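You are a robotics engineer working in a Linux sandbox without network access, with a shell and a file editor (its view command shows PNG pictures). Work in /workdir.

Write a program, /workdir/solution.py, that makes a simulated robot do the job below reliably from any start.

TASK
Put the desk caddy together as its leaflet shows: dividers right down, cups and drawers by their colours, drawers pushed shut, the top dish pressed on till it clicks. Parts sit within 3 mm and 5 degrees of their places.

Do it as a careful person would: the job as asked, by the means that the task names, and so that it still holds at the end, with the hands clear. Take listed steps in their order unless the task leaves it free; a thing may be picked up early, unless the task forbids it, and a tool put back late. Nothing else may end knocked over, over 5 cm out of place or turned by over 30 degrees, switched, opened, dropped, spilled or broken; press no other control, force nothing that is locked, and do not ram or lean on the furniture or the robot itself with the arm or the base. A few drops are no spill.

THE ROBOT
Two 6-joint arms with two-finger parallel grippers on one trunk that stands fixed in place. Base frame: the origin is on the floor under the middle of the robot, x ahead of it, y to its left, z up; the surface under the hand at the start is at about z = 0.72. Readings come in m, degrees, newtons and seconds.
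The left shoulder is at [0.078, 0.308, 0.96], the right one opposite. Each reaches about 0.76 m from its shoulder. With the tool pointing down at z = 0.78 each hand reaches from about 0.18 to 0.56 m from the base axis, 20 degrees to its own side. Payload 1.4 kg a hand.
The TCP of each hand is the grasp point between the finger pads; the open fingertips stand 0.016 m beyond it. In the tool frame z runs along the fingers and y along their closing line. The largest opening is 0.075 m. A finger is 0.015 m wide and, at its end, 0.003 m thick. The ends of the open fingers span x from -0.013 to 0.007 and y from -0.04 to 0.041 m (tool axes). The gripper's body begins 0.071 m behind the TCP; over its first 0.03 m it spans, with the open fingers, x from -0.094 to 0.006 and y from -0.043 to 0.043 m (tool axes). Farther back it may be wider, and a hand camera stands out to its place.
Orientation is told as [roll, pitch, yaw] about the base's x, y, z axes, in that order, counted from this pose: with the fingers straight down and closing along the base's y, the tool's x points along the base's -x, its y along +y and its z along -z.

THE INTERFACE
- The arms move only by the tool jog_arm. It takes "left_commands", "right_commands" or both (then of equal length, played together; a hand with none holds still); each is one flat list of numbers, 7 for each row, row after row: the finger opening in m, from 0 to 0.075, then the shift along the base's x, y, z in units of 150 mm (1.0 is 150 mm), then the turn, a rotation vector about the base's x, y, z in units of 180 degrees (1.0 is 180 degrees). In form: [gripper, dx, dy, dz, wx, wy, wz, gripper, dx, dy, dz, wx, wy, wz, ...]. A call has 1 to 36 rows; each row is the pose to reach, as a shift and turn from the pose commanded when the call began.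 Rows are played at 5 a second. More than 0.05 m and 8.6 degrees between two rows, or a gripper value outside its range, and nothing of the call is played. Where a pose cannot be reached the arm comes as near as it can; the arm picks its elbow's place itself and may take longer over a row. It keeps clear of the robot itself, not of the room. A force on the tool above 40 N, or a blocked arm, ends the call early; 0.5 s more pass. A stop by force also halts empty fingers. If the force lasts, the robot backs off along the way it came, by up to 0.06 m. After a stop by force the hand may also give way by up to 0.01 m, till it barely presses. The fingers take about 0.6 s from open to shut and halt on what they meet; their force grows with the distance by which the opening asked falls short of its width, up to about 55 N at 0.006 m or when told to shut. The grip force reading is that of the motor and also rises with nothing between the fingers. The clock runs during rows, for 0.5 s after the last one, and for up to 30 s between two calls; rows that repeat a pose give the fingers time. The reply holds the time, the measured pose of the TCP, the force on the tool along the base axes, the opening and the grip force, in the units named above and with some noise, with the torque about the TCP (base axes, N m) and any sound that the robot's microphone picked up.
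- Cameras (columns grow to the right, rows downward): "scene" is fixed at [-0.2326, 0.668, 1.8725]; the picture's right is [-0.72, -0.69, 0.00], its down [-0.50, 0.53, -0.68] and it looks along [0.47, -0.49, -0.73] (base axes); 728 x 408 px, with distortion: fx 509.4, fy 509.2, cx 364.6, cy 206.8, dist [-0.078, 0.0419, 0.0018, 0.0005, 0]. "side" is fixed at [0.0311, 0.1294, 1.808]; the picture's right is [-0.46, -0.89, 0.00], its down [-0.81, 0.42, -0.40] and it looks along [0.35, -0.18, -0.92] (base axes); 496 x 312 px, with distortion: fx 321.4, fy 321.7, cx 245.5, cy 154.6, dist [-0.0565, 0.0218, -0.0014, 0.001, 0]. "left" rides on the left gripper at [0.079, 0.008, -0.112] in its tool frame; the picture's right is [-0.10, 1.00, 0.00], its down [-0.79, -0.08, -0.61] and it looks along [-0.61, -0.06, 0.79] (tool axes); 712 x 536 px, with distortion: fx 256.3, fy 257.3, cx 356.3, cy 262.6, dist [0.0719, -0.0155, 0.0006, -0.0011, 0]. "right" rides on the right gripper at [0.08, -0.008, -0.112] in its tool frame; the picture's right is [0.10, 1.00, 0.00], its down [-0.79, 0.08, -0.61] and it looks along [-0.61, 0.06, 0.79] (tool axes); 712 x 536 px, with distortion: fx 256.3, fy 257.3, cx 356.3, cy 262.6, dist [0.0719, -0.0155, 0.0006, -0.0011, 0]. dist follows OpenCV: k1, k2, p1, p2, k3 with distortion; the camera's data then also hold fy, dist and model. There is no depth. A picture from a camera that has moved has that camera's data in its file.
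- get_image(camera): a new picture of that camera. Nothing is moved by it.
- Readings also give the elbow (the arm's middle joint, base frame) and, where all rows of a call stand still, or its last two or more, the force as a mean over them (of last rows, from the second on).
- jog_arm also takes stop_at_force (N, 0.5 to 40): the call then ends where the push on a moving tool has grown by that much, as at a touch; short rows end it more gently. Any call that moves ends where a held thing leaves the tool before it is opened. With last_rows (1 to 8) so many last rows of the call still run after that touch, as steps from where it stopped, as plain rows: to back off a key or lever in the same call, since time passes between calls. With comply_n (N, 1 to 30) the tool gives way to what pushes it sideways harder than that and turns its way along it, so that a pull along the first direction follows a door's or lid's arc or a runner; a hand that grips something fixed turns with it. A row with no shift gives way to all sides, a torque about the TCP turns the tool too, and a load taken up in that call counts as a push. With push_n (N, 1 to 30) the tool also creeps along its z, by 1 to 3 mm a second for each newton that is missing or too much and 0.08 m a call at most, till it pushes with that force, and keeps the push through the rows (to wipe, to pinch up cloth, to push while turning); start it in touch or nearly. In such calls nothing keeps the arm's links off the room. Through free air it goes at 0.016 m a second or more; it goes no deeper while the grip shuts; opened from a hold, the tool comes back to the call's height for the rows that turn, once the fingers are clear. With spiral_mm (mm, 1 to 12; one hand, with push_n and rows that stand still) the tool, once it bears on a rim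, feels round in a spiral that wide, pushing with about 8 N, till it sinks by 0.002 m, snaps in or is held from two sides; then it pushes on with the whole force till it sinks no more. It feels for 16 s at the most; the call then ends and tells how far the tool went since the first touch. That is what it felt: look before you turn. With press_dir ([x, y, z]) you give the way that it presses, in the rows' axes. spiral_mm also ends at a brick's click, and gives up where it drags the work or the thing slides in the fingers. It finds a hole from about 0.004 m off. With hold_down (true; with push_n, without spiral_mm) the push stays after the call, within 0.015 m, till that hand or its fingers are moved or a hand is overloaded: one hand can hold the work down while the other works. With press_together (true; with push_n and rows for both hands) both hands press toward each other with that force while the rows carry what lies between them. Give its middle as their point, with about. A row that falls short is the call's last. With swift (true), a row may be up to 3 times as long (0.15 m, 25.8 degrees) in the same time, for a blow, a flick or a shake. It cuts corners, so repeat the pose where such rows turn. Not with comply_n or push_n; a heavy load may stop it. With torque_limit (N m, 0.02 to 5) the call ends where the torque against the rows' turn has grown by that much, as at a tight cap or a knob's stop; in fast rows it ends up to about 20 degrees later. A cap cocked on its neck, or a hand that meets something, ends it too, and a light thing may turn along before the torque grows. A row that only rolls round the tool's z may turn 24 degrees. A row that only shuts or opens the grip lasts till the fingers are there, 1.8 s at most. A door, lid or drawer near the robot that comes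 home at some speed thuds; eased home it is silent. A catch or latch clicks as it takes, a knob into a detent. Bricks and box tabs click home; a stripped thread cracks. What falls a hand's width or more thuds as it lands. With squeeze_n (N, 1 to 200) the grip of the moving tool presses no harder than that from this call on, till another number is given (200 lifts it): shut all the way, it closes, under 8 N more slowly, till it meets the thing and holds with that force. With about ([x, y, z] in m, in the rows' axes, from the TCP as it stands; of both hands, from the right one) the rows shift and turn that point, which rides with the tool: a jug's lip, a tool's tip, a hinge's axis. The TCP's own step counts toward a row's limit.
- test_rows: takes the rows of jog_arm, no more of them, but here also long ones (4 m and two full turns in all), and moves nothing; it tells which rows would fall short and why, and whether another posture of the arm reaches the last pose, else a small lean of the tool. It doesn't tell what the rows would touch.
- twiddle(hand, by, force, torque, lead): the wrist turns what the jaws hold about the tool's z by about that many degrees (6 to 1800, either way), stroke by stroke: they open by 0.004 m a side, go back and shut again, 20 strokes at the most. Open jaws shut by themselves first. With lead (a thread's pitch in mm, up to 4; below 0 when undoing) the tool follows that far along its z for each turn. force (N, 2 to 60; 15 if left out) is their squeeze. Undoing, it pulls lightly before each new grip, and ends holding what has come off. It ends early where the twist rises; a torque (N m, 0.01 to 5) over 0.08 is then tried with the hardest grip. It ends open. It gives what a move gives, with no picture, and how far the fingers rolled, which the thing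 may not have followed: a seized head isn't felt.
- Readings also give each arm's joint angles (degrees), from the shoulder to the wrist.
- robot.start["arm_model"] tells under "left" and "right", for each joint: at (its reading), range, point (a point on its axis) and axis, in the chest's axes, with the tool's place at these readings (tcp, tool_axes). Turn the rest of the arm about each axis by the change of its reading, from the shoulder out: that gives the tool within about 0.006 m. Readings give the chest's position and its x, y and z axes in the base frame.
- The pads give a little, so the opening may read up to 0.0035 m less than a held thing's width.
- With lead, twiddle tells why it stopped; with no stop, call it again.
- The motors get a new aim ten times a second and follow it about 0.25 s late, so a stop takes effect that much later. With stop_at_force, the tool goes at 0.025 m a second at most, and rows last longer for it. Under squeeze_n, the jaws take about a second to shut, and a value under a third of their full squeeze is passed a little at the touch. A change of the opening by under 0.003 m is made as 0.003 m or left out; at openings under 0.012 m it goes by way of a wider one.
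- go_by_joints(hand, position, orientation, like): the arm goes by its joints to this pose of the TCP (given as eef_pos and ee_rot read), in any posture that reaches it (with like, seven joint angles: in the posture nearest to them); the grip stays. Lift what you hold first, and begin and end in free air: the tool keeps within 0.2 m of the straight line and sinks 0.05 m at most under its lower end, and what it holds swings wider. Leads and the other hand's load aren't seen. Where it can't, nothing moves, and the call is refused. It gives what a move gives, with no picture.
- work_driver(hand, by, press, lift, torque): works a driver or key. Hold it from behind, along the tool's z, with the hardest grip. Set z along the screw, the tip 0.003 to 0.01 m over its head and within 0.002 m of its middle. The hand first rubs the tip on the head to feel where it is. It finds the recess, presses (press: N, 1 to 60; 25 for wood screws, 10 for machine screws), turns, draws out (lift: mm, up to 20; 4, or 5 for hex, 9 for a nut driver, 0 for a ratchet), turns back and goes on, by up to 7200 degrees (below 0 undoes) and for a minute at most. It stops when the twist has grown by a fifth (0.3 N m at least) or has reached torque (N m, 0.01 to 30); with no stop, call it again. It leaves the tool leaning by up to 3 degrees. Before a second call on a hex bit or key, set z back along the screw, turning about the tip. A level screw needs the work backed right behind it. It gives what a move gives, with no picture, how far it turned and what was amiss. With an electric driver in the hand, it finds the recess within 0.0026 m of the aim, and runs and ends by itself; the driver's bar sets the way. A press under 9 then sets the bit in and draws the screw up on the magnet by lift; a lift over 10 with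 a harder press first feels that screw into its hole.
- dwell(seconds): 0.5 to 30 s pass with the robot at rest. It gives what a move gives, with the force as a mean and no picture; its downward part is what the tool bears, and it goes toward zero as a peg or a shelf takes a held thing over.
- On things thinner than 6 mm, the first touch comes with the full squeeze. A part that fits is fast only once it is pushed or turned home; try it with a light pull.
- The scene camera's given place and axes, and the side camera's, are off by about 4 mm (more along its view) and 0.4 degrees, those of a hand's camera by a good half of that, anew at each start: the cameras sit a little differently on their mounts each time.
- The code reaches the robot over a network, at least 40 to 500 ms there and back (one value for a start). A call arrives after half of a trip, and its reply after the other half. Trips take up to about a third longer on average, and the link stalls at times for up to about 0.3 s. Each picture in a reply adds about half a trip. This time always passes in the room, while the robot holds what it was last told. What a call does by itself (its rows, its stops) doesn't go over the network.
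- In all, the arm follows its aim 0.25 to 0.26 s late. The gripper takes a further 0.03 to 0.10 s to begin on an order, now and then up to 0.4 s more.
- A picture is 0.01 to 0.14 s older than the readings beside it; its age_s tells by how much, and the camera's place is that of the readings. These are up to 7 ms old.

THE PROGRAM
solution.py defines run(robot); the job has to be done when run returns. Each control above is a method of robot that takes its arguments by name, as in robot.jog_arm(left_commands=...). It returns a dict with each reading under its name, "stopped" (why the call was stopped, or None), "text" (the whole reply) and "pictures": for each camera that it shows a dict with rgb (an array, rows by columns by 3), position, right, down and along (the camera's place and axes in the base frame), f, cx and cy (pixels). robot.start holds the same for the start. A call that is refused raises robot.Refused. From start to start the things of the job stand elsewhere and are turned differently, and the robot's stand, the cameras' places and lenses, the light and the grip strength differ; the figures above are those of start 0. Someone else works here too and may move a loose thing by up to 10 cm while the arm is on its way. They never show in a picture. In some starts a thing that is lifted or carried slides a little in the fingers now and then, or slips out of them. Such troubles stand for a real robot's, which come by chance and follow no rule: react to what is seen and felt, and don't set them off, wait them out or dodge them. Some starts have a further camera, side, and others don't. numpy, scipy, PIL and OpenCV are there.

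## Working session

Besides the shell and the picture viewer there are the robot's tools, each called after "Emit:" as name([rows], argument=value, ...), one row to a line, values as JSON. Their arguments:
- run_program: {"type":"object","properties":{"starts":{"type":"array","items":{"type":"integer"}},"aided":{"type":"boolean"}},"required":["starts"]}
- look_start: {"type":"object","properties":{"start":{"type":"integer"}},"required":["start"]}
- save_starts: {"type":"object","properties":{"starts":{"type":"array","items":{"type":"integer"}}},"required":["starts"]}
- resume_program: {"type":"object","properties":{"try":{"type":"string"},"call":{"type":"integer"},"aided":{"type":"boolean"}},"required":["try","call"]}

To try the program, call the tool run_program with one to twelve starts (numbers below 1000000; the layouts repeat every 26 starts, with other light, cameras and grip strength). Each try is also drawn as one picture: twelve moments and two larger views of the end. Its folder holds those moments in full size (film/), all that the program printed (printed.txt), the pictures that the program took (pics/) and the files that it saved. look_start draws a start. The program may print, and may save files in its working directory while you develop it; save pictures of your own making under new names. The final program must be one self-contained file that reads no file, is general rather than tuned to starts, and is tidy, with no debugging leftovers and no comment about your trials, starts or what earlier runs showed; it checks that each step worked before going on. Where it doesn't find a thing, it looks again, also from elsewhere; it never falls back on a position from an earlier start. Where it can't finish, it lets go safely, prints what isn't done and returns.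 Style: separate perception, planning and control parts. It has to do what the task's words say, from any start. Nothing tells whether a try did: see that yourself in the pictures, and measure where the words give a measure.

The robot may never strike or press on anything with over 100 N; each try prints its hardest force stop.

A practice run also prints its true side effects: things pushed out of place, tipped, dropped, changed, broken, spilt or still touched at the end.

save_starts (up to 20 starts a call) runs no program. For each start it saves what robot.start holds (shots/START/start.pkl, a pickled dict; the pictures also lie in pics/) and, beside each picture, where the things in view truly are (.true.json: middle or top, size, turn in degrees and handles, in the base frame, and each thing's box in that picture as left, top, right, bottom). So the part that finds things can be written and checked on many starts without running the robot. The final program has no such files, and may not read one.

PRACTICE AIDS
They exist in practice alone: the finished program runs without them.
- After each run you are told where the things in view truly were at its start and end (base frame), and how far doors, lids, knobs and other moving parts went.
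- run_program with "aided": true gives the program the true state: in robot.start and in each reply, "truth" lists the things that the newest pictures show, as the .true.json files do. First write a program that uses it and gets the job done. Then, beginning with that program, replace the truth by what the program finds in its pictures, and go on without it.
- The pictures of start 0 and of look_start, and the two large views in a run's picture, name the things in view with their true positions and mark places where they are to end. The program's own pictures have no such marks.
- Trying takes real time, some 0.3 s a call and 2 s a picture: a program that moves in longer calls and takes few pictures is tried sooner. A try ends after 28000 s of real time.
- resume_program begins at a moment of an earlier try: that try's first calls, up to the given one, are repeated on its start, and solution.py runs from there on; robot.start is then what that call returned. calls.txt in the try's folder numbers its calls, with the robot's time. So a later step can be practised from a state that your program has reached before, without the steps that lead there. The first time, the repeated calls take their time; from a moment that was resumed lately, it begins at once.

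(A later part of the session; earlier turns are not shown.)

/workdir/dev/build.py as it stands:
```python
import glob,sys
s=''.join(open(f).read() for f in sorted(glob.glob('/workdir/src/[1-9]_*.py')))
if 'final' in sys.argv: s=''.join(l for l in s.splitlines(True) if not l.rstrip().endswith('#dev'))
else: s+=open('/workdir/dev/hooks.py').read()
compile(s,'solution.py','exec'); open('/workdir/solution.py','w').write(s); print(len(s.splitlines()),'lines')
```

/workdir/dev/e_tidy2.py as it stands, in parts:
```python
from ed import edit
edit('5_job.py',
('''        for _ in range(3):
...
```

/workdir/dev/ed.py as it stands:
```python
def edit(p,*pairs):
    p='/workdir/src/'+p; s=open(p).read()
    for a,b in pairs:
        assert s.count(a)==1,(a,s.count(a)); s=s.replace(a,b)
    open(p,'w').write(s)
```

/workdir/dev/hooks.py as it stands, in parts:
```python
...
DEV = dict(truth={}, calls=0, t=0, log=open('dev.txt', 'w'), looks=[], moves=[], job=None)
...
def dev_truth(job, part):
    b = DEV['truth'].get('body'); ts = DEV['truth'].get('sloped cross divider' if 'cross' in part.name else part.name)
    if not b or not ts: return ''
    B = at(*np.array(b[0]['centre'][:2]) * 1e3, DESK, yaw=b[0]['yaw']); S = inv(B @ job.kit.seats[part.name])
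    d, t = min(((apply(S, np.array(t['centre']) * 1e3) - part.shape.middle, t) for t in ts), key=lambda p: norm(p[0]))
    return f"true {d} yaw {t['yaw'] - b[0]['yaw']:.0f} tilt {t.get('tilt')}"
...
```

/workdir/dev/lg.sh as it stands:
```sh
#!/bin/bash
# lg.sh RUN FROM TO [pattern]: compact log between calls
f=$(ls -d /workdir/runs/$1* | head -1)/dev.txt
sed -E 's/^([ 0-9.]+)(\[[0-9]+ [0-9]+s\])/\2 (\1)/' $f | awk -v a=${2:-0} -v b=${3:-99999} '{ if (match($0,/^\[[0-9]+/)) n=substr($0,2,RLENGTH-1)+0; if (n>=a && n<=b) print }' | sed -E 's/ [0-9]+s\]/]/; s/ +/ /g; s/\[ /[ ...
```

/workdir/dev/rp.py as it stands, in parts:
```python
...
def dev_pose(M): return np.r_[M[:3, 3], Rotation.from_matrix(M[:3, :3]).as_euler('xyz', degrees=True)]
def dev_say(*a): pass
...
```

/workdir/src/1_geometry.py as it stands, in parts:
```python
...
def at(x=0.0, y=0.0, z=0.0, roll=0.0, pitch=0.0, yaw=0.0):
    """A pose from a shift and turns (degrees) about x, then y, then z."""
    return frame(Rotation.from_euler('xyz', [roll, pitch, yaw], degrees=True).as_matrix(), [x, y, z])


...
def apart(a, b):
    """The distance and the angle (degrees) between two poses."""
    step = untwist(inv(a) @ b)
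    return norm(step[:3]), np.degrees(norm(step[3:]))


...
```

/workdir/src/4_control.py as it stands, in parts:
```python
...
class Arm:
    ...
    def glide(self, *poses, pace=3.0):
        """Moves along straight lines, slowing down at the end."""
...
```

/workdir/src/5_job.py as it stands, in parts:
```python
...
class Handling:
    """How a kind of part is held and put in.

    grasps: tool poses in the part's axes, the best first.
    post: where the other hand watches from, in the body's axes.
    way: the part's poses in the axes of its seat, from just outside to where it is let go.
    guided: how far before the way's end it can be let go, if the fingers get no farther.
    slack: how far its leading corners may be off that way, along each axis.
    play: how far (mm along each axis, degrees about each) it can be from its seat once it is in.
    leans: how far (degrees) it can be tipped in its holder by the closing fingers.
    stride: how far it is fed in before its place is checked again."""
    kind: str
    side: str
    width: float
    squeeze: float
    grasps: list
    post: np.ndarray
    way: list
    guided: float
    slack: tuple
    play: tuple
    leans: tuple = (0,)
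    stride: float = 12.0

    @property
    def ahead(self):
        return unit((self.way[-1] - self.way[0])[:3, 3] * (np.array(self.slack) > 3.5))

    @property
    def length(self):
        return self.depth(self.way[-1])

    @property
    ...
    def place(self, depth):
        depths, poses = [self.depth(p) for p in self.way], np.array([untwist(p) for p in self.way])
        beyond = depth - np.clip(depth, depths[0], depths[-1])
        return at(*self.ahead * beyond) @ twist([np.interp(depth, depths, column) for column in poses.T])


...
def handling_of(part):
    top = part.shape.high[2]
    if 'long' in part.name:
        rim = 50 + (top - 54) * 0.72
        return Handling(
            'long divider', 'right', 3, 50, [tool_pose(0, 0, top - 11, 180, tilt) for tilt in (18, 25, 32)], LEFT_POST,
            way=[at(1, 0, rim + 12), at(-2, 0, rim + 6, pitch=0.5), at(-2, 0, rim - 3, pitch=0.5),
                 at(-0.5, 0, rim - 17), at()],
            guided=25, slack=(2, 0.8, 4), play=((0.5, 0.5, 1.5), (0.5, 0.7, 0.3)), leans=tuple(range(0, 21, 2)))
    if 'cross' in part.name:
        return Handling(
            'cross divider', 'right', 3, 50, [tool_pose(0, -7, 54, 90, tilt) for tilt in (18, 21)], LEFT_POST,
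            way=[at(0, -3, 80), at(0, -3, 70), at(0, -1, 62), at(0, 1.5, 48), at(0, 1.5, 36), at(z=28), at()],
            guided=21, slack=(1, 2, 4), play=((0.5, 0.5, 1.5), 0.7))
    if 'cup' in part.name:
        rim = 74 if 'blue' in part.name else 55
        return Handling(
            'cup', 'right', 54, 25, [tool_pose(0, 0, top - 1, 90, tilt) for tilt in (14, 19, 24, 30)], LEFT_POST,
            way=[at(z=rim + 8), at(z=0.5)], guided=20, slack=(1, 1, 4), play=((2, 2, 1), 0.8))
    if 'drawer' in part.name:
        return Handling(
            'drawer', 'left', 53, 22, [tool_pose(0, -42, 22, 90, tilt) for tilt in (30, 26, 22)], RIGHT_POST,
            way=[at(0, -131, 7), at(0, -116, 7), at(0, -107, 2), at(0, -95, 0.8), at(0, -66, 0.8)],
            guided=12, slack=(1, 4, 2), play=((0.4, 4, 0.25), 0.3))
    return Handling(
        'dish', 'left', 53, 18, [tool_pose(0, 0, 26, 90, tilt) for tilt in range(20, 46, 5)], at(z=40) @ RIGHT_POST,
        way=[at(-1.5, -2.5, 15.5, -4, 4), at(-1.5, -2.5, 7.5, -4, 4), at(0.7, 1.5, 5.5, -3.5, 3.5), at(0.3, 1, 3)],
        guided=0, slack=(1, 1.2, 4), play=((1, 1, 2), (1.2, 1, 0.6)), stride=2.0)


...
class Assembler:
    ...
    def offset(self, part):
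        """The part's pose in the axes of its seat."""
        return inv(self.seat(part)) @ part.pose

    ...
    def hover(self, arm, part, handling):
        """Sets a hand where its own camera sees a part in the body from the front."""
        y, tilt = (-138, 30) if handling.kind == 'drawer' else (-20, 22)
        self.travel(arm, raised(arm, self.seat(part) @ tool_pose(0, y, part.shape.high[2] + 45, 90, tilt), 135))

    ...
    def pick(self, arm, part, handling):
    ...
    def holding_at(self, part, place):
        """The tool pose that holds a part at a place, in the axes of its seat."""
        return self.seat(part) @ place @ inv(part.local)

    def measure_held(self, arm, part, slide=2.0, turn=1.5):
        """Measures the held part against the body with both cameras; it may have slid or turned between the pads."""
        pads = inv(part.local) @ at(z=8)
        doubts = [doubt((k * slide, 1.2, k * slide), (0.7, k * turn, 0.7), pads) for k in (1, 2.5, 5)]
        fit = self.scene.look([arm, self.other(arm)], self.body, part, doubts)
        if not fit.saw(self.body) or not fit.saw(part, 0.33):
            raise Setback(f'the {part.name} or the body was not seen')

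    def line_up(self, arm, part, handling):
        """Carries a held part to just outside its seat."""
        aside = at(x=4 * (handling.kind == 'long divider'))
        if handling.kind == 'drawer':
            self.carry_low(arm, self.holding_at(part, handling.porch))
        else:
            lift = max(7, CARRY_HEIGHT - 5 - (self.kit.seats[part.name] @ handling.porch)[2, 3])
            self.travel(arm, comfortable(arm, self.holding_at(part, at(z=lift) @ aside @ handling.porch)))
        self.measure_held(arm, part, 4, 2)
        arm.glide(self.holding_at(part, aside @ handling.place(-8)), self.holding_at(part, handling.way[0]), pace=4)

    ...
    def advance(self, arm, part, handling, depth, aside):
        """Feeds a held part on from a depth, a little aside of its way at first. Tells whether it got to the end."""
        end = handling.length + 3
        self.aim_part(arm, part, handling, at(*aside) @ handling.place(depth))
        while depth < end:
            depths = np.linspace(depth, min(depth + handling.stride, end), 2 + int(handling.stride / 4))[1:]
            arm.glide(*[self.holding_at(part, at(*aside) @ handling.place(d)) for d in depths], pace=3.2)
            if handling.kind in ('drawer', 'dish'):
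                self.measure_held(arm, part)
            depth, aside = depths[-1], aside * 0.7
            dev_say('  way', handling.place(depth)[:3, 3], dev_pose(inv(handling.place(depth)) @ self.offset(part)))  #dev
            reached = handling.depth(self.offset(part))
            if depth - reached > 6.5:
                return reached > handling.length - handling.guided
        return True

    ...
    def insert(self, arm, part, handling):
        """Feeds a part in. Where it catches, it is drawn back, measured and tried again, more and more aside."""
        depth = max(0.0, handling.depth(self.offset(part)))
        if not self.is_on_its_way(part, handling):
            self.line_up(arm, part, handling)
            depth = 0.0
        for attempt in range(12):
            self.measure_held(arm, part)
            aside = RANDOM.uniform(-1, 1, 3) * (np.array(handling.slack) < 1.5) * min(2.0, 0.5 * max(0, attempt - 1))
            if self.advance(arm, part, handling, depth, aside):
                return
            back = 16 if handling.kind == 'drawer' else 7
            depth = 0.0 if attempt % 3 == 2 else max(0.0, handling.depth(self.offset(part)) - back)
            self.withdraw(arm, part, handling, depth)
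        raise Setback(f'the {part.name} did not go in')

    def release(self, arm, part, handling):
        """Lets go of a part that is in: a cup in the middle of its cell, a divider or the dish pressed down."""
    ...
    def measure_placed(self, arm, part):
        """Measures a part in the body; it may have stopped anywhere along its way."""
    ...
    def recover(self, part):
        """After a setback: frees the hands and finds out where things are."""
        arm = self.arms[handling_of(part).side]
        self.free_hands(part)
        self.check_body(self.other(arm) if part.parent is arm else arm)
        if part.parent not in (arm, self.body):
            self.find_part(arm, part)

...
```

```bash
cd /workdir/dev; W=200 ./lg.sh 029_start65 500 900 "est|RESULT|aimed|bottom"
```

```text
[508] est [-0.8 -3.3 13.8] [-4.6 4.1 0] seen [-0.7 -3.2 14.5] [-3.8 4.8 0.5] true [-0.9 -3.2 12] yaw 0 tilt 7 arm [0.3 -0.5 -0.5 -0.3 -0.1 0] part [-0.3 0.4 0.5 0.7 0.3 0.4] body [0 -0.4]
[513] est [-1.2 -2.9 11.2] [-4.3 4.1 -0] seen [-1 -4.3 9.8] [-7.1 3.8 -0.4] true [-0.9 -3.2 9] yaw 0 tilt 8 arm [-0.2 -0.2 -0.5 -0.1 0 0] part [0.4 -1.6 -2.1 -2.8 -0.4 -0.4] body [0 0]
[516] est [-0.9 -3 9.9] [-4.2 4.1 -0.1] seen [-1.2 -4 8.3] [-7.1 4.1 -0.3] true [-0.9 -3.2 8] yaw 0 tilt 8 arm [-0.3 0 -0.4 -0.1 0 -0] part [0.2 -1.6 -2.2 -2.8 -0.1 -0.2] body [0.2 -0.2]
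[519] est [-1.3 -1.7 13] [-4.3 4.1 -0.1] seen [-1 -3.8 11.5] [-7 3.7 -0.5] true [-0.9 -3.2 11] yaw 0 tilt 8 arm [0.2 -0.2 -0.9 0 0 0.1] part [0.5 -1.4 -2.1 -2.6 -0.4 -0.5] body [0 0.2]
[519] aimed [0.8 0.4 1.3]
[522] est [0.1 -2.3 9.5] [-4.2 4.1 0.1] seen [-0.6 -2.9 8.1] [-5.3 3.8 -0.1] true [-1 -2.2 7] yaw 0 tilt 6 arm [-0.1 0.4 -0.1 0 0 -0] part [0.2 -0.8 -1.8 -1.1 -0.2 -0.2] body [0.3 -0.3]
[525] est [-1.1 -1.7 10.8] [-4 4.1 0.1] seen [-0.7 -2.5 9] [-5.5 3.7 -0.4] true [-1 -1.2 9] yaw 0 tilt 6 arm [-0.3 -0.1 -0.2 0 0 0] part [0.5 -1 -2.1 -1.3 -0.3 -0.5] body [-0.1 -0.2]
[528] est [-0.7 -1.2 7.8] [-3.9 4 0.2] seen [-0.8 -1.7 6.6] [-4.5 3.8 -0.1] true [-1 -1.2 6] yaw 0 tilt 6 arm [-0.1 0 -0.3 0 0 -0] part [0.2 -0.8 -1.6 -0.5 -0.2 -0.2] body [0 -0.3]
[531] est [-0.2 -1.2 7.6] [-3.8 4 0.2] seen [-0.7 -1.1 6.4] [-4.5 3.9 -0.2] true [-1 -0.2 6] yaw 0 tilt 6 arm [-0.5 0.4 -0.1 0 0 -0] part [0.3 -0.7 -1.7 -0.5 0 -0.3] body [0.2 -0.4]
[534] est [0 2.9 6.6] [-3.7 3.9 0.1] seen [0.4 1.4 6.1] [-3.9 3.9 -0.1] true [-0.1 1.9 5] yaw 0 tilt 5 arm [0.3 0.1 -0.8 0 0 0] part [0.3 -0.2 -1.6 -0.1 0 -0.3] body [0 0.3]
[537] est [1.8 2 3.9] [-4 4 -0.1] seen [-0.2 -1.1 2.8] [-1.8 4.2 0.8] true [-0.1 0.9 2] yaw 0 tilt 3 arm [0.4 0.6 -1.2 -0.2 0 -0.1] part [-0.1 0 -2.1 2.3 0.1 0.4] body [1 0.7]
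[540] est [1.1 2.1 3.5] [-4 4 -0] seen [-0.3 -1 2.1] [-2.1 4 0.9] true [-0.1 0.9 2] yaw 0 tilt 3 arm [0.5 0.5 -1 -0.1 0 -0.1] part [-0.2 -0.1 -2.5 2 -0.1 0.4] body [0.6 0.8]
[541] bottom [1.8 -0.8 2.2 -4.5 3.9 -0.1]
[547] RESULT new true [0 -0.1 1] yaw 0
[566] est [-1.8 -2.8 12.7] [-0.9 0.2 0.2] seen [-1.5 -3.1 13.7] [-0.4 0.2 0.5] true [-1 -2.2 13] yaw 0 tilt 0 arm [-1.1 1.2 1 -0.1 0 -0.2] part [1.2 -0.4 1.4 0.5 0.1 0.3] body [-0.3 1.3]
[573] est [-0.1 -1.3 20.3] [-3.8 3.8 0.2] seen [3.8 -5.7 20] [-4.4 3.3 -0.6] true [3.1 -5 20] yaw 0 tilt 6 arm [2.3 -2.3 -0.8 -0.1 0.1 0.2] part [0.6 -0.5 -0.2 -0.4 -0.6 -0.6] body [-1.5 1.4]
[578] est [1 -0.5 14.7] [-4 3.6 -0.4] seen [1.8 -1.7 14.9] [-4.2 3.7 -0.5] true [1 -1.1 15] yaw 0 tilt 6 arm [0.6 -0.5 -0.2 0.1 0 0] part [0 -0.1 -0.2 -0.3 0.2 -0.1] body [-0.3 0.4]
[581] est [0.4 -1.4 15.6] [-4.1 3.8 -0.2] seen [0.7 -2.3 15.4] [-4.2 3.7 -0.6] true [0 -2.1 15] yaw 0 tilt 6 arm [0.7 -0.3 -0.1 0 0 0.1] part [0.2 0 -0.2 -0.1 0 -0.3] body [-0.2 0.4]
[584] est [-0.7 -3.5 12.3] [-4.5 4.1 -0.2] seen [-1 -4.3 11.5] [-5.1 4.6 0.1] true [-0.9 -3.2 11] yaw 0 tilt 7 arm [0.3 -0.1 0.3 0 0 0] part [-0.5 -0.4 -0.4 -0.5 0.6 0.5] body [0 0.2]
[587] est [0.6 -0.3 18.4] [-3.8 3.7 -0.2] seen [0.4 -1.3 17.9] [-3.9 3.9 0] true [0 -1.1 18] yaw 0 tilt 6 arm [0.6 -0.1 -0.3 0 0 0] part [-0.2 0.2 -0.4 -0.1 0.2 0.2] body [0 0.3]
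[590] est [0.2 -1 18.2] [-3.7 4 -0.1] seen [-1.2 -2.2 16.6] [-4.2 4.5 0.2] true [-2 -1.2 16] yaw 0 tilt 7 arm [0.3 0.4 0.1 0 0 0] part [-0.3 -0.1 -0.3 -0.2 0.4 0.3] body [0.3 0.2]
[590] aimed [0.6 0.1 1.6]
[593] est [-1 -1.3 15.9] [-3.9 4.1 -0] seen [-1.2 -2.1 15.7] [-4.2 4.4 0.2] true [-2 -1.2 15] yaw 0 tilt 7 arm [0.4 0 0 0 0 0] part [-0.2 -0.1 -0.3 -0.2 0.3 0.2] body [0 0.3]
[596] est [-0.8 -1.8 13.4] [-4.1 4.2 0] seen [-1.9 -2.7 13.5] [-4.1 5 0.7] true [-2 -1.2 13] yaw 0 tilt 7 arm [0.5 0.1 -0.2 0 0 -0] part [-0.8 -0.2 0 0 0.7 0.8] body [0.3 -0]
[599] est [-0.6 -2 8.7] [-4.1 4.2 0] seen [-1.6 -2.2 8.6] [-4.1 4.9 0.5] true [-2 -1.2 8] yaw 0 tilt 7 arm [0.1 0.2 0.1 0 0 -0] part [-0.6 -0.3 -0.1 -0.1 0.7 0.6] body [0.2 -0.3]
[602] est [-0.6 -1.5 8.3] [-3.9 4.2 0] seen [-1.4 -1.1 7.9] [-3.9 4.8 0.5] true [-2 -0.2 8] yaw 0 tilt 6 arm [-0.2 0.3 0.6 0.1 0 0] part [-0.6 0 -0.2 0.1 0.8 0.5] body [0 -0.2]
[605] est [0.4 0.6 6.5] [-3.6 3.8 -0] seen [-0.3 0.9 7.5] [-2.8 4.6 0.7] true [-0.1 1.9 7] yaw 0 tilt 6 arm [-0.4 0 -0.9 -0.1 -0.1 -0] part [-0.7 0.1 -0.1 0.6 0.8 0.7] body [0 -0.3]
[608] est [2.8 -6.5 4.4] [-2.3 0.7 -0.5] seen [-0.1 1 4.2] [-1.2 0.6 -0.5] true [-1.1 0.8 4] yaw 0 tilt 2 arm [-4.4 1.6 1.2 0.1 -0.1 -0.3] part [0.1 0.3 -0.3 1.1 0.1 -0.1] body [0.8 -2.8]
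[611] est [2.8 -7 1.7] [-1.4 0.3 -0.6] seen [0.4 0.2 1.8] [-0.2 0.2 0.2] true [-0.1 0.3 2] yaw 1 tilt 1 arm [-5.2 1.9 1.4 0.1 -0.1 -0.4] part [0 0.5 -0.5 1.2 0.3 -0.1] body [0.6 -2.6]
[614] est [2.7 -7.1 0.9] [-1.4 0 -0.5] seen [0.4 0.4 1.6] [-0.1 -0.3 0.1] true [-0.1 0.3 1] yaw 1 tilt 0 arm [-5.5 1.9 1.4 0.2 -0.1 -0.4] part [0.1 0.6 -0.5 1.2 0.1 -0.2] body [0.4 -2.6]
[615] bottom [3.9 -9.5 -1.1 -1.9 -0.4 -0.6]
[621] RESULT old true [-0.1 -0.7 1] yaw 1
[635] est [-2 -2.1 12.2] [-0.6 0.8 1] seen [-0.4 -1 12] [-0.5 0.9 0.7] true [-0.1 0.9 11] yaw 0 tilt 1 arm [-0.1 0.3 1.7 -0.1 0.1 -0.1] part [1.2 0.7 1.3 0.2 0.2 0] body [-0.9 1.1]
[642] est [-1 -4.9 12.2] [-4.5 4.3 -0.3] seen [-0.9 -5.6 14.2] [-5.3 4.2 -0.3] true [-0.9 -3.2 14] yaw -1 tilt 6 arm [-1.3 0.4 0.2 0 0 -0.1] part [0.6 -2.9 1.4 -0.8 0 0] body [0.3 -0.8]
[647] est [-1.5 -3.1 11.5] [-4 4.2 0] seen [1 -5 10.3] [-5.7 3.5 -0.9] true [1.1 -3.1 10] yaw -1 tilt 7 arm [0.3 -1 -0.2 0.1 0 0.2] part [0.7 -0.9 -1.2 -1.5 -0.6 -0.7] body [-1.1 0.5]
[650] est [-1.6 -2.9 11.5] [-4 4.2 0] seen [0.9 -4.7 10.3] [-5.7 3.5 -0.9] true [1.1 -3.1 10] yaw -1 tilt 7 arm [0.2 -1 -0.2 0.1 0 0.2] part [0.7 -0.8 -1.2 -1.5 -0.6 -0.7] body [-1 0.6]
[653] est [-1.7 -2.7 11.5] [-4 4.2 0] seen [0.7 -4.4 10.1] [-5.8 3.7 -0.7] true [1 -2.1 10] yaw -1 tilt 7 arm [0.2 -1 0 0.1 0.1 0.2] part [0.6 -0.8 -1.3 -1.6 -0.4 -0.5] body [-1.1 0.6]
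[656] est [-1.8 -2.5 11.5] [-4.1 4.1 -0] seen [0.6 -4.4 10.2] [-5.8 3.6 -0.7] true [1 -2.1 10] yaw -1 tilt 7 arm [0.3 -1 0 0.1 0 0.2] part [0.6 -0.9 -1.2 -1.6 -0.5 -0.6] body [-1 0.5]
[659] est [-1.5 -2.6 11.5] [-4.1 4.1 -0] seen [0.6 -4.1 10] [-5.7 3.6 -0.8] true [1 -2.1 10] yaw -1 tilt 7 arm [0.1 -0.7 0.1 0.1 0 0.2] part [0.7 -0.8 -1.3 -1.5 -0.5 -0.7] body [-0.9 0.5]
[659] aimed [0.8 1.3 0.9]
[662] est [-1.8 -2.2 10.3] [-4 4.2 0] seen [0.6 -4 9] [-5.8 3.5 -0.8] true [1 -2.1 9] yaw -1 tilt 7 arm [0.3 -0.9 -0.2 0.1 0.1 0.2] part [0.7 -0.8 -1.3 -1.5 -0.6 -0.7] body [-1 0.6]
[665] est [-0.9 -2.2 8.6] [-4.2 4.1 -0] seen [0.3 -4.6 7.8] [-5.7 4.1 -0.1] true [1 -2.1 7] yaw -1 tilt 7 arm [0.4 -0.8 -0.4 0 0 0.1] part [0.1 -1.2 -1 -1.5 0 0] body [-0.7 0.4]
[668] est [-0.1 -2 7.1] [-4 4.1 0] seen [0.3 -3.6 6] [-4.6 4.4 -0] true [1 -2.7 5] yaw 0 tilt 5 arm [0.2 -0.4 -0.4 0 0 0.1] part [0 -0.9 -1.3 -0.6 0.3 0.1] body [-0.4 0.3]
[671] est [-0.8 0.9 7.2] [-4.3 4.3 -0] seen [0.3 -2.1 6.5] [-4.6 4.4 0.2] true [1 -1.7 6] yaw 0 tilt 6 arm [1.1 -0.8 -0.8 -0.1 0 0.2] part [-0.1 -0.5 -1.2 -0.2 0 0.3] body [-0.6 1]
[674] est [0.3 0.5 5.7] [-4.1 4.2 0] seen [0.6 -1.2 5.2] [-3.7 4.1 0.2] true [0.9 -0.7 5] yaw 0 tilt 5 arm [0.3 -0.1 -0.9 -0.1 0 0.1] part [0.2 -0.1 -1.3 0.5 -0.3 0] body [-0.1 0.6]
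[677] est [1.1 1.2 5] [-3.9 4.2 0] seen [0.5 -0.2 4.3] [-3 4.1 0.3] true [0.9 -0.7 4] yaw 0 tilt 4 arm [0.2 0.3 -0.7 -0.1 0 0.1] part [0.1 0 -1.4 1 -0.1 0.1] body [0.2 0.6]
[678] bottom [0 -1.3 2 -4.5 4.2 0.2]
[684] RESULT new true [-0.1 -0.7 1] yaw 1
[701] est [-1.5 -2.9 14.5] [0.5 0.2 0.1] seen [-1.1 -3.3 12.9] [-0.7 0.6 0.3] true [0 -2.7 12] yaw 0 tilt 1 arm [0.5 0.4 1.2 -0.1 0 -0.1] part [1 0.1 -0.3 -1.2 0.4 0.2] body [-0.4 1.3]
[708] est [-1.4 -2.9 12] [-4.3 4.3 0.1] seen [-1.7 -2.9 15.7] [-3.2 4.7 0.5] true [-0.9 -3.8 14] yaw 0 tilt 6 arm [-0.9 0.3 0.2 0 0 -0.1] part [0.1 -1.8 2.9 1.1 0.4 0.5] body [0 -0.8]
[710] aimed [0.5 0.8 2.3]
[713] est [-0.7 -2.2 10.4] [-3.9 4 -0.2] seen [-0.8 -3.4 9.5] [-5.3 3.9 -0.4] true [-0.9 -3.8 9] yaw 0 tilt 6 arm [0 0 -0.2 0 0 0] part [0.3 -1 -1 -1.4 -0.1 -0.2] body [-0.1 -0]
[716] est [-0.7 -2.6 9.6] [-4 4.1 -0.1] seen [-1 -3.8 9.6] [-5.2 4.1 -0] true [-0.9 -3.8 9] yaw 0 tilt 6 arm [0.1 -0.3 -0.6 -0.1 -0.1 -0] part [0 -1.2 -0.8 -1.3 0 0.1] body [0 -0.2]
[719] est [0.1 -0.6 7] [-3.8 4 -0.2] seen [-0.2 -2 6.9] [-5.1 4.2 0.3] true [1 -1.7 6] yaw 0 tilt 6 arm [0.3 -0.3 -0.6 -0.1 -0.1 -0.1] part [-0.3 -1.2 -0.9 -1.4 0.1 0.4] body [0.1 -0.1]
[722] est [-0.8 2.1 4.9] [-1.9 2.4 0.3] seen [0 -1 2.9] [-2.3 2.1 0.7] true [0.9 0.3 3] yaw 0 tilt 3 arm [1.5 -1.2 0 -0.2 0 0.1] part [-0.2 -1 -1.2 -0.4 -0.5 0.5] body [-0.1 0.5]
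[725] est [-0.8 1.9 3.6] [0 0.3 0.2] seen [0.2 -0.4 1.5] [0 0.4 0.2] true [-0.1 0.3 1] yaw 0 tilt 0 arm [1.1 -1.1 0.2 -0.1 0 0.1] part [0.2 -0.3 -1.2 0 -0.1 -0] body [0.1 0.4]
[728] est [-0.1 1.1 2.8] [0.3 0.2 0.1] seen [0.2 -0.5 1.6] [0.2 0.1 0.3] true [-0.1 0.3 1] yaw 0 tilt 0 arm [0.7 -0.7 0 -0.1 -0.1 0.1] part [0.2 -0.4 -1.2 -0.1 -0.2 -0] body [0.3 0.3]
[731] est [-0.9 1.4 2.3] [0.2 0.2 0.2] seen [0 -0.5 1.7] [0.1 0.1 0.4] true [-0.1 0.3 1] yaw 0 tilt 0 arm [0.7 -1.3 -0.8 -0.2 -0.1 0.1] part [0.1 -0.4 -1.2 -0.2 -0.2 0.1] body [0 0.4]
[732] bottom [-0.3 0.4 0.8 0 -0.1 0.2]
[738] RESULT old true [-0.1 0.3 1] yaw 0
```

```bash
cd /workdir/dev; grep -n "kind == 'drawer':" ../src/5_job.py; cat > e3.py <<'EOF'
from ed import edit
edit('5_job.py',
('''            if handling.kind == 'drawer':
                self.measure_held(arm, part)
            depth, aside''','''            if handling.kind in ('drawer', 'dish'):
                self.measure_held(arm, part)
            depth, aside'''))
EOF
grep -q "in ('drawer', 'dish')" ../src/5_job.py || python3 e3.py
cat > x_dish.py <<'EOF'
def experiment(job,things):
    part=things['top dish']; h=handling_of(part); arm=job.arms['left']
    old=list(h.way)
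    new=[at(-1.5,-2.5,15.5,-4,4),at(-1.5,-2.5,6.5,-4,4),at(0.7,1.5,4.5,-4,4),at(0.3,1,1,-1,1)]
    for n in range(12):
        name,h.way,h.guided=('old',old,0) if n%2 else ('new',new,1)
        try:
            if part.parent is not arm:
                job.pick(arm,part,h); arm.glide(job.holding_at(part,h.porch),pace=4)
            job.line_up(arm,part,h)
            job.insert(arm,part,h); job.release(arm,part,h)
            job.hover(arm,part,h); job.measure_placed(arm,part)
            print(name,dev_truth(job,part),dev_pose(job.offset(part))); dev_say('RESULT',name,dev_truth(job,part))
        except Setback as e:
            print(name,'setback',e); job.recover(part)
EOF
python3 mkres.py 027_start65 502 x_dish.py
```

```text
413:        if handling.kind == 'drawer':
440:            if handling.kind == 'drawer':
567:        if handling.kind == 'drawer':
1601 lines
```

Emit:
resume_program(try="027_start65", call=502, aided=true)

```text
start 65: the program ran to its end; ended at 1924 s after 581 calls; force stops 0; side effects: none; picture: runs/030_start65/film.png
truly, at the start (base frame, m): caddy body middle [0.547, -0.019, 0.77], turned -88.0 degrees; low long divider middle [0.558, -0.296, 0.751], turned -76.0 degrees; tall long divider middle [0.607, -0.285, 0.759], turned -76.0 degrees; sloped cross divider middle [0.461, -0.284, 0.762], turned -76.0 degrees; sloped cross divider middle [0.477, -0.352, 0.762], turned -76.0 degrees; blue pen cup middle [0.351, -0.3, 0.773], turned -76.0 degrees; pink clip cup middle [0.372, -0.388, 0.761], turned -76.0 degrees; red caddy drawer middle [0.368, 0.265, 0.737], turned -89.0 degrees; yellow caddy drawer middle [0.37, 0.18, 0.737], turned -89.0 degrees; green caddy drawer middle [0.523, 0.269,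 0.737], turned -89.0 degrees; caddy top dish middle [0.528, 0.183, 0.735], turned -89.0 degrees; caddy drawers tray middle [0.445, 0.224, 0.725], turned -89.0 degrees; packet of large gloves middle [0.611, 0.442, 0.723], its own corners [[0.498, 0.349, 0.721], [0.613, 0.355, 0.72], [0.613, 0.53, 0.72], [0.499, 0.534, 0.726]], 75% lying open; caddy dividers tray middle [0.481, -0.315, 0.729], turned -76.0 degrees
truly, at the end (base frame, m): caddy body middle [0.55, -0.048, 0.77], turned -96.0 degrees; low long divider middle [0.528, -0.073, 0.751], turned -96.0 degrees; tall long divider middle [0.566, -0.077, 0.759], turned -96.0 degrees; sloped cross divider middle [0.55, -0.046, 0.762], turned -96.0 degrees; sloped cross divider middle [0.544, -0.104, 0.762], turned -96.0 degrees; blue pen cup middle [0.585, -0.078, 0.773], turned -96.0 degrees; pink clip cup middle [0.507, -0.071, 0.761], turned -96.0 degrees; red caddy drawer middle [0.549, 0.044, 0.737], turned -96.0 degrees; yellow caddy drawer middle [0.548, 0.043, 0.767], turned -96.0 degrees; green caddy drawer middle [0.549, 0.044, 0.797], turned -96.0 degrees; caddy top dish middle [0.566, 0.038, 0.831], turned -96.0 degrees; caddy drawers tray middle [0.445, 0.224, 0.725], turned -89.0 degrees; caddy dividers tray middle [0.477, -0.316, 0.729], turned -76.0 degrees; desk organiser middle [0.866, 0.142, 0.776], turned -90.0 degrees; upper organiser drawer middle [0.861, 0.23, 0.789], slid to 0.0 (shut 0.0, open 0.145); lower organiser drawer middle [0.861, 0.23, 0.739], slid to 0.0 (shut 0.0, open 0.145)
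truly, parts that move: upper organiser drawer slides from 0 (shut) to 145 (open) mm: 0 at the start, 0 to 0 on the way, 0 at the end; lower organiser drawer slides from 0 (shut) to 145 (open) mm: 0 at the start, 0 to 0 on the way, 0 at the end
new true [-0.  -0.1  1. ] yaw -1 tilt 0 [ 0.7  0.4  0.3 -0.1 -0.1 -0.5]
old true [ 1.  -1.7  1. ] yaw 0 tilt 0 [ 0.7 -0.5  1.  -0.7 -0.6 -0.4]
new true [ 0.9 -0.7  1. ] yaw -1 tilt 0 [ 0.8  0.6  0.6  0.  -0.1 -0.7]
old true [-0.1  0.3  1. ] yaw 0 tilt 0 [ 0.7 -0.3  1.3 -0.5 -0.3 -0.5]
new true [-0.2 -0.3  1. ] yaw 0 tilt 0 [ 0.8  0.   0.7 -0.5 -0.2 -0.7]
old true [-0.2 -0.3  1. ] yaw -1 tilt 0 [ 0.6 -0.3  1.6 -0.3 -0.5 -0.6]
new true [-0.4  0.1  1. ] yaw 0 tilt 0 [ 1.1  0.7  0.  -0.4 -0.5 -0.7]
old true [-0.4  1.1  1. ] yaw 0 tilt 0 [ 0.9  0.3  0.4 -0.2 -0.3 -0.5]
new true [-0.4 -0.5  1. ] yaw 1 tilt 0 [ 1.  -0.4  1.2 -0.5 -0.6 -0.1]
old true [0.4 0.6 1. ] yaw -1 tilt 0 [ 1.2  0.3  0.2 -1.  -0.2 -1.2]
new setback the fingers met something near the top dish
old true [2.8 6.9 6. ] yaw 0 tilt 0 [ 2.5  2.3  9.2 -1.1 -0.2 -0.4]
```

```bash
cd /workdir/dev; grep -n RESULT ../runs/030_start65/dev.txt | cut -c1-80; W=190 ./lg.sh 030_start65 960 1100
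```

```text
22:[543 1079s] RESULT new true [-0.  -0.1  1. ] yaw -1 tilt 0
50:[598 1164s] RESULT old true [ 1.  -1.7  1. ] yaw 0 tilt 0
80:[654 1251s] RESULT new true [ 0.9 -0.7  1. ] yaw -1 tilt 0
104:[698 1320s] RESULT old true [-0.1  0.3  1. ] yaw 0 tilt 0
134:[757 1412s] RESULT new true [-0.2 -0.3  1. ] yaw 0 tilt 0
154:[799 1479s] RESULT old true [-0.2 -0.3  1. ] yaw -1 tilt 0
184:[852 1559s] RESULT new true [-0.4  0.1  1. ] yaw 0 tilt 0
212:[902 1635s] RESULT old true [-0.4  1.1  1. ] yaw 0 tilt 0
242:[957 1718s] RESULT new true [-0.4 -0.5  1. ] yaw 1 tilt 0
268:[1009 1802s] RESULT old true [0.4 0.6 1. ] yaw -1 tilt 0
302:[1083 1922s] RESULT old true [2.8 6.9 6. ] yaw 0 tilt 0
[960] look body=0.74/320 top dis=0.62/166 body [0 1 -0] | [0.5 -0.9 1.5 -0.8 -0.5 0.5] true [-0.4 -0.5 1] yaw 1
[962] look body=0.73/325 top dis=0.60/158 body [-0.3 -0.8 0.1] | [0.2 -0.9 1.7 -0.6 -0.2 0.8] true [-0.4 -0.5 1] yaw 1
[964] look body=0.68/444 top dis=0.62/155 body [1.2 -1.3 0] | [0.3 -0.7 1.9 -0.1 -0.2 0.5] true [-0.4 -0.5 1] yaw 1
[966] look body=0.62/472 top dis=0.54/136 | [0.3 -0.7 2 0.2 -0.1 0.5] true [-0.4 -0.5 1] yaw 1
[972] gripped 52.6 [1.4 0.7 1.9 0 0 0]
[977] look body=0.63/790 top dis=0.49/167 moved [1.1 1.6 4.9 1.8 0.2 0.2] body [-0.8 2.7 -0] | [0.6 -5.3 44.4 -2.5 4.1 -0.1] true [2.1 -5.2 43] yaw 0 tilt 5
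[980] look body=0.62/877 top dis=0.39/199 moved [0 -0.4 -0.9 0 -0.1 0.2] body [-1.4 0.6 0.1] | [3 -4.9 12.4 -4.2 3.9 -0.1] true [4.9 -3.9 12] yaw 0 tilt 6
[981] aimed [0.2 0.3 1.3]
[984] look body=0.61/849 top dis=0.41/198 moved [0.3 0.8 1.2 1.5 -0.2 -0.4] | [-1.5 -1.1 11.2 -2.7 3.6 -0.2] true [-0.3 -1.5 10] yaw 0 tilt 5
[984] way [-1.5 -2.5 10.4] [0 1.3 0.9 1.3 -0.3 -0.2]
[987] look body=0.61/853 top dis=0.40/197 moved [0 0.5 0.6 0.9 -0.2 0] | [-1.8 -1.7 11.3 -2.7 3.8 0] true [-0.2 -2.4 9] yaw 0 tilt 6
[987] way [-1.5 -2.5 8.4] [-0.5 0.6 2.9 1.3 -0.2 0]
[990] look body=0.60/863 top dis=0.40/202 body [-0.3 1 0] | [-0.3 -1 8.8 -3.1 3.9 0.2] true [0.7 -1.3 7] yaw 0 tilt 7
[990] way [-0.3 -0.3 6.4] [-0.2 -0.9 2.4 0.6 0.2 0.2]
[993] look body=0.61/854 top dis=0.44/201 moved [0 0.7 0 1.4 0 0.1] body [0.1 -0.9 0] | [0.7 2 6.4 -0.9 2.2 0.3] true [1.3 1.7 4] yaw 0 tilt 4
[993] way [0.5 1.3 4.4] [0.1 0.7 2.1 1.1 0.2 0.3]
[996] look body=0.60/872 top dis=0.51/186 moved [-0.2 -2.2 -2 -2.1 0.2 0.3] body [1.3 -0.2 -0.2] | [-0.9 -1.5 2.4 -2.6 0.3 0.5] true [0.4 0.6 2] yaw 0 tilt 2
[996] way [0.3 1 2.4] [-1.2 -2.5 0.1 -2.6 0.3 0.5]
[999] look body=0.60/877 top dis=0.56/186 moved [0 1.6 1.5 2.2 0 -0] body [0.7 -1.3 0.1] | [-0.9 0.2 3.5 1 -0.1 0] true [0.4 0.6 2] yaw -1 tilt 1
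[999] way [0.3 1 0.4] [-1.2 -0.8 3.1 1 -0.1 0]
[1002] look body=0.60/879 top dis=0.53/185 moved [-0.1 -1 -1.4 -1.9 0 0.1] | [-0.9 -0.8 2.2 -1.7 0.1 0.2] true [0.4 0.6 2] yaw -1 tilt 1
[1002] way [0.3 1 0] [-1.2 -1.8 2.2 -1.7 0.1 0.2]
[1003] bottom [-0.9 -1.4 0.6 -2.1 0.1 -0.1]
[1009] look body=0.63/833 top dis=0.53/164 moved [1.2 0.3 0.2 -1 -0.2 -1.2] body [0.5 0.9 -0.2] | [1.2 0.3 0.2 -1 -0.2 -1.2] true [0.4 0.6 1] yaw -1
[1009] RESULT old true [0.4 0.6 1] yaw -1
[1009] grasp top dish lean 0 tilt 30.0 ease 42.1
[1012] look body=0.74/352 top dis=0.57/174 moved [-0.1 0.1 -1.4 -0.2 -0.1 0.2] body [-0.9 1.7 -0] | [1.1 0.3 -1.3 -1.2 -0.3 -1] true [0.4 0.6 1] yaw -1
[1014] look body=0.73/336 top dis=0.57/155 moved [0.2 0.7 -0.9 0.1 0.1 -0] body [-0.5 -0.9 0.2] | [1.3 1 -2.2 -1.2 -0.2 -1] true [0.4 0.6 1] yaw -1
[1016] look body=0.65/450 top dis=0.52/149 moved [0.3 0.3 0.8 0.6 -0.4 -0.3] body [1 -1.7 0.1] | [1.6 1.3 -1.4 -0.5 -0.6 -1.3] true [0.4 0.6 1] yaw -1
[1018] look body=0.58/468 top dis=0.56/140 moved [-1.4 -1.9 2.7 0.3 0.2 0.2] body [1.6 -1.4 -0.2] | [0.1 -0.5 1.4 -0.2 -0.4 -1] true [0.4 0.6 1] yaw -1
[1030] look body=0.61/472
[1030] grasp top dish lean 0 tilt 30.0 ease 48.4
[1033] look body=0.79/222 top dis=0.61/167 body [-0.3 1 -0.1] | [0.1 -0.7 1.8 -0.7 -0.2 -1.1] true [0.4 0.6 1] yaw -1
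[1035] look body=0.72/300 top dis=0.65/166 body [0.2 -1 -0] | [0.1 -1.1 2 -0.8 -0.3 -1] true [0.4 0.6 1] yaw -1
[1037] look body=0.65/443 top dis=0.62/154 body [0.5 -0.9 0.1] | [-0.1 -0.7 1.7 -0.2 -0.1 -0.8] true [0.4 0.6 1] yaw -1
[1039] look body=0.58/490 top dis=0.55/132 | [0 -0.4 1.7 0.1 0 -0.9] true [0.4 0.6 1] yaw -1
[1042] gripped 52.4 [-2 0.6 0 0 0 0]
[1047] look body=0.61/808 top dis=0.48/181 moved [0.5 1.2 -1.7 0.6 0.6 0.5] body [-1.4 4.1 -0.1] | [0.5 -8.2 34.2 -3.9 5 0.5] true [2.4 -8.2 35] yaw 0 tilt 6
[1050] look body=0.60/858 top dis=0.44/205 moved [0.8 -1.9 1.9 0.1 -0.3 -0.2] body [-1.9 0.4 0.1] | [2.9 -5 16.8 -4.2 3.6 -0.6] true [3 -4.1 16] yaw -1 tilt 6
[1052] aimed [0.1 0.6 3.9]
[1055] look body=0.60/825 top dis=0.41/207 | [-1.3 -3.7 9.2 -5 3.9 -0.5] true [-1.3 -1.6 9] yaw 0 tilt 6
[1055] way [-1.5 -2.5 12.7] [0.5 -0.9 -3.6 -1 -0.1 -0.5]
[1058] look body=0.60/810 top dis=0.41/206 | [-1.2 -2.5 6.4 -4.7 3.9 -0.1] true [-0.4 -0.5 6] yaw 0 tilt 6
[1058] way [-1.5 -2.5 10.7] [0.6 0.3 -4.3 -0.7 -0.1 -0.1]
[1061] look body=0.60/798 top dis=0.41/206 | [-0.9 0 5.4 -3.5 3.8 -0.1] true [-0.7 1.5 5] yaw 0 tilt 5
[1061] way [-1.5 -2.5 8.7] [0.8 2.7 -3.1 0.5 -0.2 -0.1]
[1064] look body=0.61/785 top dis=0.39/214 | [-0.5 -0.1 11.1 -3.4 3.7 -0.1] true [-0.7 1.5 11] yaw 0 tilt 5
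[1064] way [-0.7 -1 6.7] [-0.2 0.6 4.4 0.5 -0.1 -0.1]
[1067] look body=0.63/746 top dis=0.49/219 moved [-0.1 1 0.2 2.4 -0.1 0.1] body [-1.1 -0.3 -0] | [3.4 5.6 7.7 0.6 2.2 -0.2] true [3.9 6 7] yaw 0 tilt 2
[1067] way [0.6 1.3 4.7] [2.7 4.1 3.2 3.1 -0.3 -0.2]
[1070] look body=0.64/756 top dis=0.48/207 | [4.2 6.5 6.5 0.8 -0.4 -0.4] true [3.8 7 6] yaw 0
[1070] way [0.3 1 2.7] [3.9 5.5 3.8 0.8 -0.4 -0.4]
[1073] look body=0.63/758 top dis=0.47/209 | [4.1 6.4 6.4 0.8 -1 -0.5] true [2.8 6.9 6] yaw 0 tilt 1
[1073] way [0.3 1 0.7] [3.8 5.4 5.7 0.8 -1 -0.5]
[1076] look body=0.64/760 top dis=0.49/210 | [3.9 6.5 6.4 0.8 -1.1 -0.5] true [2.8 6.9 6] yaw 0 tilt 1
[1076] way [0.3 1 0] [3.6 5.5 6.4 0.8 -1.1 -0.5]
[1077] bottom [4.1 4.9 3.8 0.3 -1.2 -0.6]
[1083] look body=0.64/806 top dis=0.40/201 moved [2.5 2.3 9.2 -1.1 -0.2 -0.4] body [0.9 0.7 0] | [2.5 2.3 9.2 -1.1 -0.2 -0.4] true [2.8 6.9 6] yaw 0
[1083] RESULT old true [2.8 6.9 6] yaw 0
```

```bash
cd /workdir/dev; cat > e4.py <<'EOF'
from ed import edit
edit('5_job.py',
('''    guided: how far before the way's end it can be let go, if the fingers get no farther.
''','''    guided: how far from the way's end it can be let go, if the fingers get no farther.
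'''),
('''    stride: how far it is fed in before its place is checked again."""
''','''    stride: how far it is fed in before its place is checked again.
    watched: whether that check needs the cameras."""
'''),
('''    stride: float = 12.0
''','''    stride: float = 12.0
    watched: bool = False
'''),
('''guided=12, slack=(1, 4, 2), play=((0.4, 4, 0.25), 0.3))''','''guided=12, slack=(1, 4, 2), play=((0.4, 4, 0.25), 0.3), watched=True)'''),
('''at(0.7, 1.5, 5.5, -3.5, 3.5), at(0.3, 1, 3)],
        guided=0, slack=(1, 1.2, 4), play=((1, 1, 2), (1.2, 1, 0.6)), stride=2.0)''',
'''at(0.7, 1.5, 5, -3.5, 3.5), at(0.3, 0.5, 2)],
        guided=3.8, slack=(1, 1.2, 4), play=((1, 1, 2), (1.2, 1, 0.6)), stride=2.2, watched=True)'''),
('''            if handling.kind in ('drawer', 'dish'):
                self.measure_held(arm, part)
            depth, aside = depths[-1], aside * 0.7
            dev_say('  way', handling.place(depth)[:3, 3], dev_pose(inv(handling.place(depth)) @ self.offset(part)))  #dev
            reached = handling.depth(self.offset(part))
            if depth - reached > 6.5:
                return reached > handling.length - handling.guided
        return True
''','''            if handling.watched:
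                self.measure_held(arm, part)
            dev_say('  way', handling.place(depths[-1])[:3, 3], dev_pose(inv(handling.place(depths[-1])) @ self.offset(part)))  #dev
            reached = handling.depth(self.offset(part))
            if depths[-1] - reached > 6.5:
                break
            depth, aside = max(depths[-1], reached), aside * 0.7
        return apart(self.offset(part), handling.way[-1])[0] < handling.guided
'''),
('''back = 16 if handling.kind == 'drawer' else 7''','''back = 16 if handling.watched else 7'''))
EOF
python3 e4.py
cat > x_dish.py <<'EOF'
def experiment(job,things):
    part=things['top dish']; h=handling_of(part); arm=job.arms['left']
    for n in range(10):
        try:
            if part.parent is not arm:
                job.pick(arm,part,h); arm.glide(job.holding_at(part,h.porch),pace=4)
            job.line_up(arm,part,h)
            job.insert(arm,part,h); job.release(arm,part,h)
            job.hover(arm,part,h); job.measure_placed(arm,part)
            print(DEV['calls'],dev_truth(job,part),dev_pose(job.offset(part))); dev_say('RESULT',dev_truth(job,part))
        except Setback as e:
            print('setback',e); job.recover(part)
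EOF
python3 mkres.py 027_start65 502 x_dish.py; grep -m1 -A7 "grasp top dish" ../runs/026_start56/dev.txt | tail -2 | cut -c1-100
```

```text
1603 lines
[562 855s]   look body=0.74/836 top dis=0.53/194 moved [-1.3 -1.7  1.   0.5  0.2 -0. ] body [-3.6  3
[565 858s]   look body=0.73/862 top dis=0.45/217 moved [ 0.  -0.5 -0.6 -0.8 -0.2  0.1] | [-0.3 -4.9 
```

Emit:
resume_program(try="027_start65", call=502, aided=true)

```text
start 65: the program ran to its end; ended at 1090 s after 45 calls; force stops 0; side effects: caddy top is still touched; picture: runs/031_start65/film.png
truly, at the start (base frame, m): caddy body middle [0.547, -0.019, 0.77], turned -88.0 degrees; low long divider middle [0.558, -0.296, 0.751], turned -76.0 degrees; tall long divider middle [0.607, -0.285, 0.759], turned -76.0 degrees; sloped cross divider middle [0.461, -0.284, 0.762], turned -76.0 degrees; sloped cross divider middle [0.477, -0.352, 0.762], turned -76.0 degrees; blue pen cup middle [0.351, -0.3, 0.773], turned -76.0 degrees; pink clip cup middle [0.372, -0.388, 0.761], turned -76.0 degrees; red caddy drawer middle [0.368, 0.265, 0.737], turned -89.0 degrees; yellow caddy drawer middle [0.37, 0.18, 0.737], turned -89.0 degrees; green caddy drawer middle [0.523, 0.269, 0.737], turned -89.0 degrees; caddy top dish middle [0.528, 0.183, 0.735], turned -89.0 degrees; caddy drawers tray middle [0.445, 0.224, 0.725], turned -89.0 degrees; packet of large gloves middle [0.611, 0.442, 0.723], its own corners [[0.498, 0.349, 0.721], [0.613, 0.355, 0.72], [0.613, 0.53, 0.72], [0.499, 0.534, 0.726]], 75% lying open; caddy dividers tray middle [0.481, -0.315, 0.729], turned -76.0 degrees
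truly, at the end (base frame, m): caddy body middle [0.54, -0.039, 0.77], turned -92.0 degrees; low long divider middle [0.52, -0.067, 0.751], turned -92.0 degrees; tall long divider middle [0.557, -0.068, 0.759], turned -92.0 degrees; sloped cross divider middle [0.539, -0.038, 0.762], turned -91.0 degrees; sloped cross divider middle [0.538, -0.097, 0.762], turned -91.0 degrees; blue pen cup middle [0.576, -0.068, 0.773], turned -92.0 degrees; pink clip cup middle [0.5, -0.066, 0.761], turned -91.0 degrees; red caddy drawer middle [0.535, 0.052, 0.737], turned -92.0 degrees; yellow caddy drawer middle [0.535, 0.052, 0.767], turned -91.0 degrees; green caddy drawer middle [0.535, 0.052, 0.797], turned -92.0 degrees; caddy top dish middle [0.531, 0.05, 0.838], turned -92.0 degrees; caddy drawers tray middle [0.445, 0.224, 0.725], turned -89.0 degrees; caddy dividers tray middle [0.477, -0.316, 0.729], turned -76.0 degrees; desk organiser middle [0.866, 0.142, 0.776], turned -90.0 degrees; upper organiser drawer middle [0.861, 0.23, 0.789], slid to 0.0 (shut 0.0, open 0.145); lower organiser drawer middle [0.861, 0.23, 0.739], slid to 0.0 (shut 0.0, open 0.145)
truly, parts that move: upper organiser drawer slides from 0 (shut) to 145 (open) mm: 0 at the start, 0 to 0 on the way, 0 at the end; lower organiser drawer slides from 0 (shut) to 145 (open) mm: 0 at the start, 0 to 0 on the way, 0 at the end
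setback the left arm cannot reach a pose
CRASH draw(arm, part, handling, -15)
    ~~~~~~~~~~~~~^^^^^^^^^^^^^^^^^^^^^^^^^^
  File "solution.py", line 1360, in withdraw
    arm.glide(self.holding_at(part, at(*handling.ahead * min(0, depth - handling.depth(now))) @ now), pace=4)
    ~~~~~~~~~^^^^^^^^^^^^^^^^^^^^^^^^^^^^^^^^^^^^^^^^^^^^^^^^^^^^^^^^^^^^^^^^^^^^^^^^^^^^^^^^^^^^^^^^^^^^^^^^
  File "solution.py", line 881, in glide
    self._check_reach(pose)
    ~~~~~~~~~~~~~~~~~^^^^^^
  File "solution.py", line 853, in _check_reach
    raise Setback(f'the {self.side} arm cannot reach a pose')
<run_path>.Setback: the left arm cannot reach a pose
```

```bash
cd /workdir/dev; W=190 ./lg.sh 031_start65 0 2100 "aimed|bottom|RESULT" | tr '\n' ' ' | sed 's/RESULT/\n  RESULT/g' | cut -c1-330
```

```text
[513] aimed [1 1.4 1.6] [537] aimed [0.8 1.1 1.3] 
```

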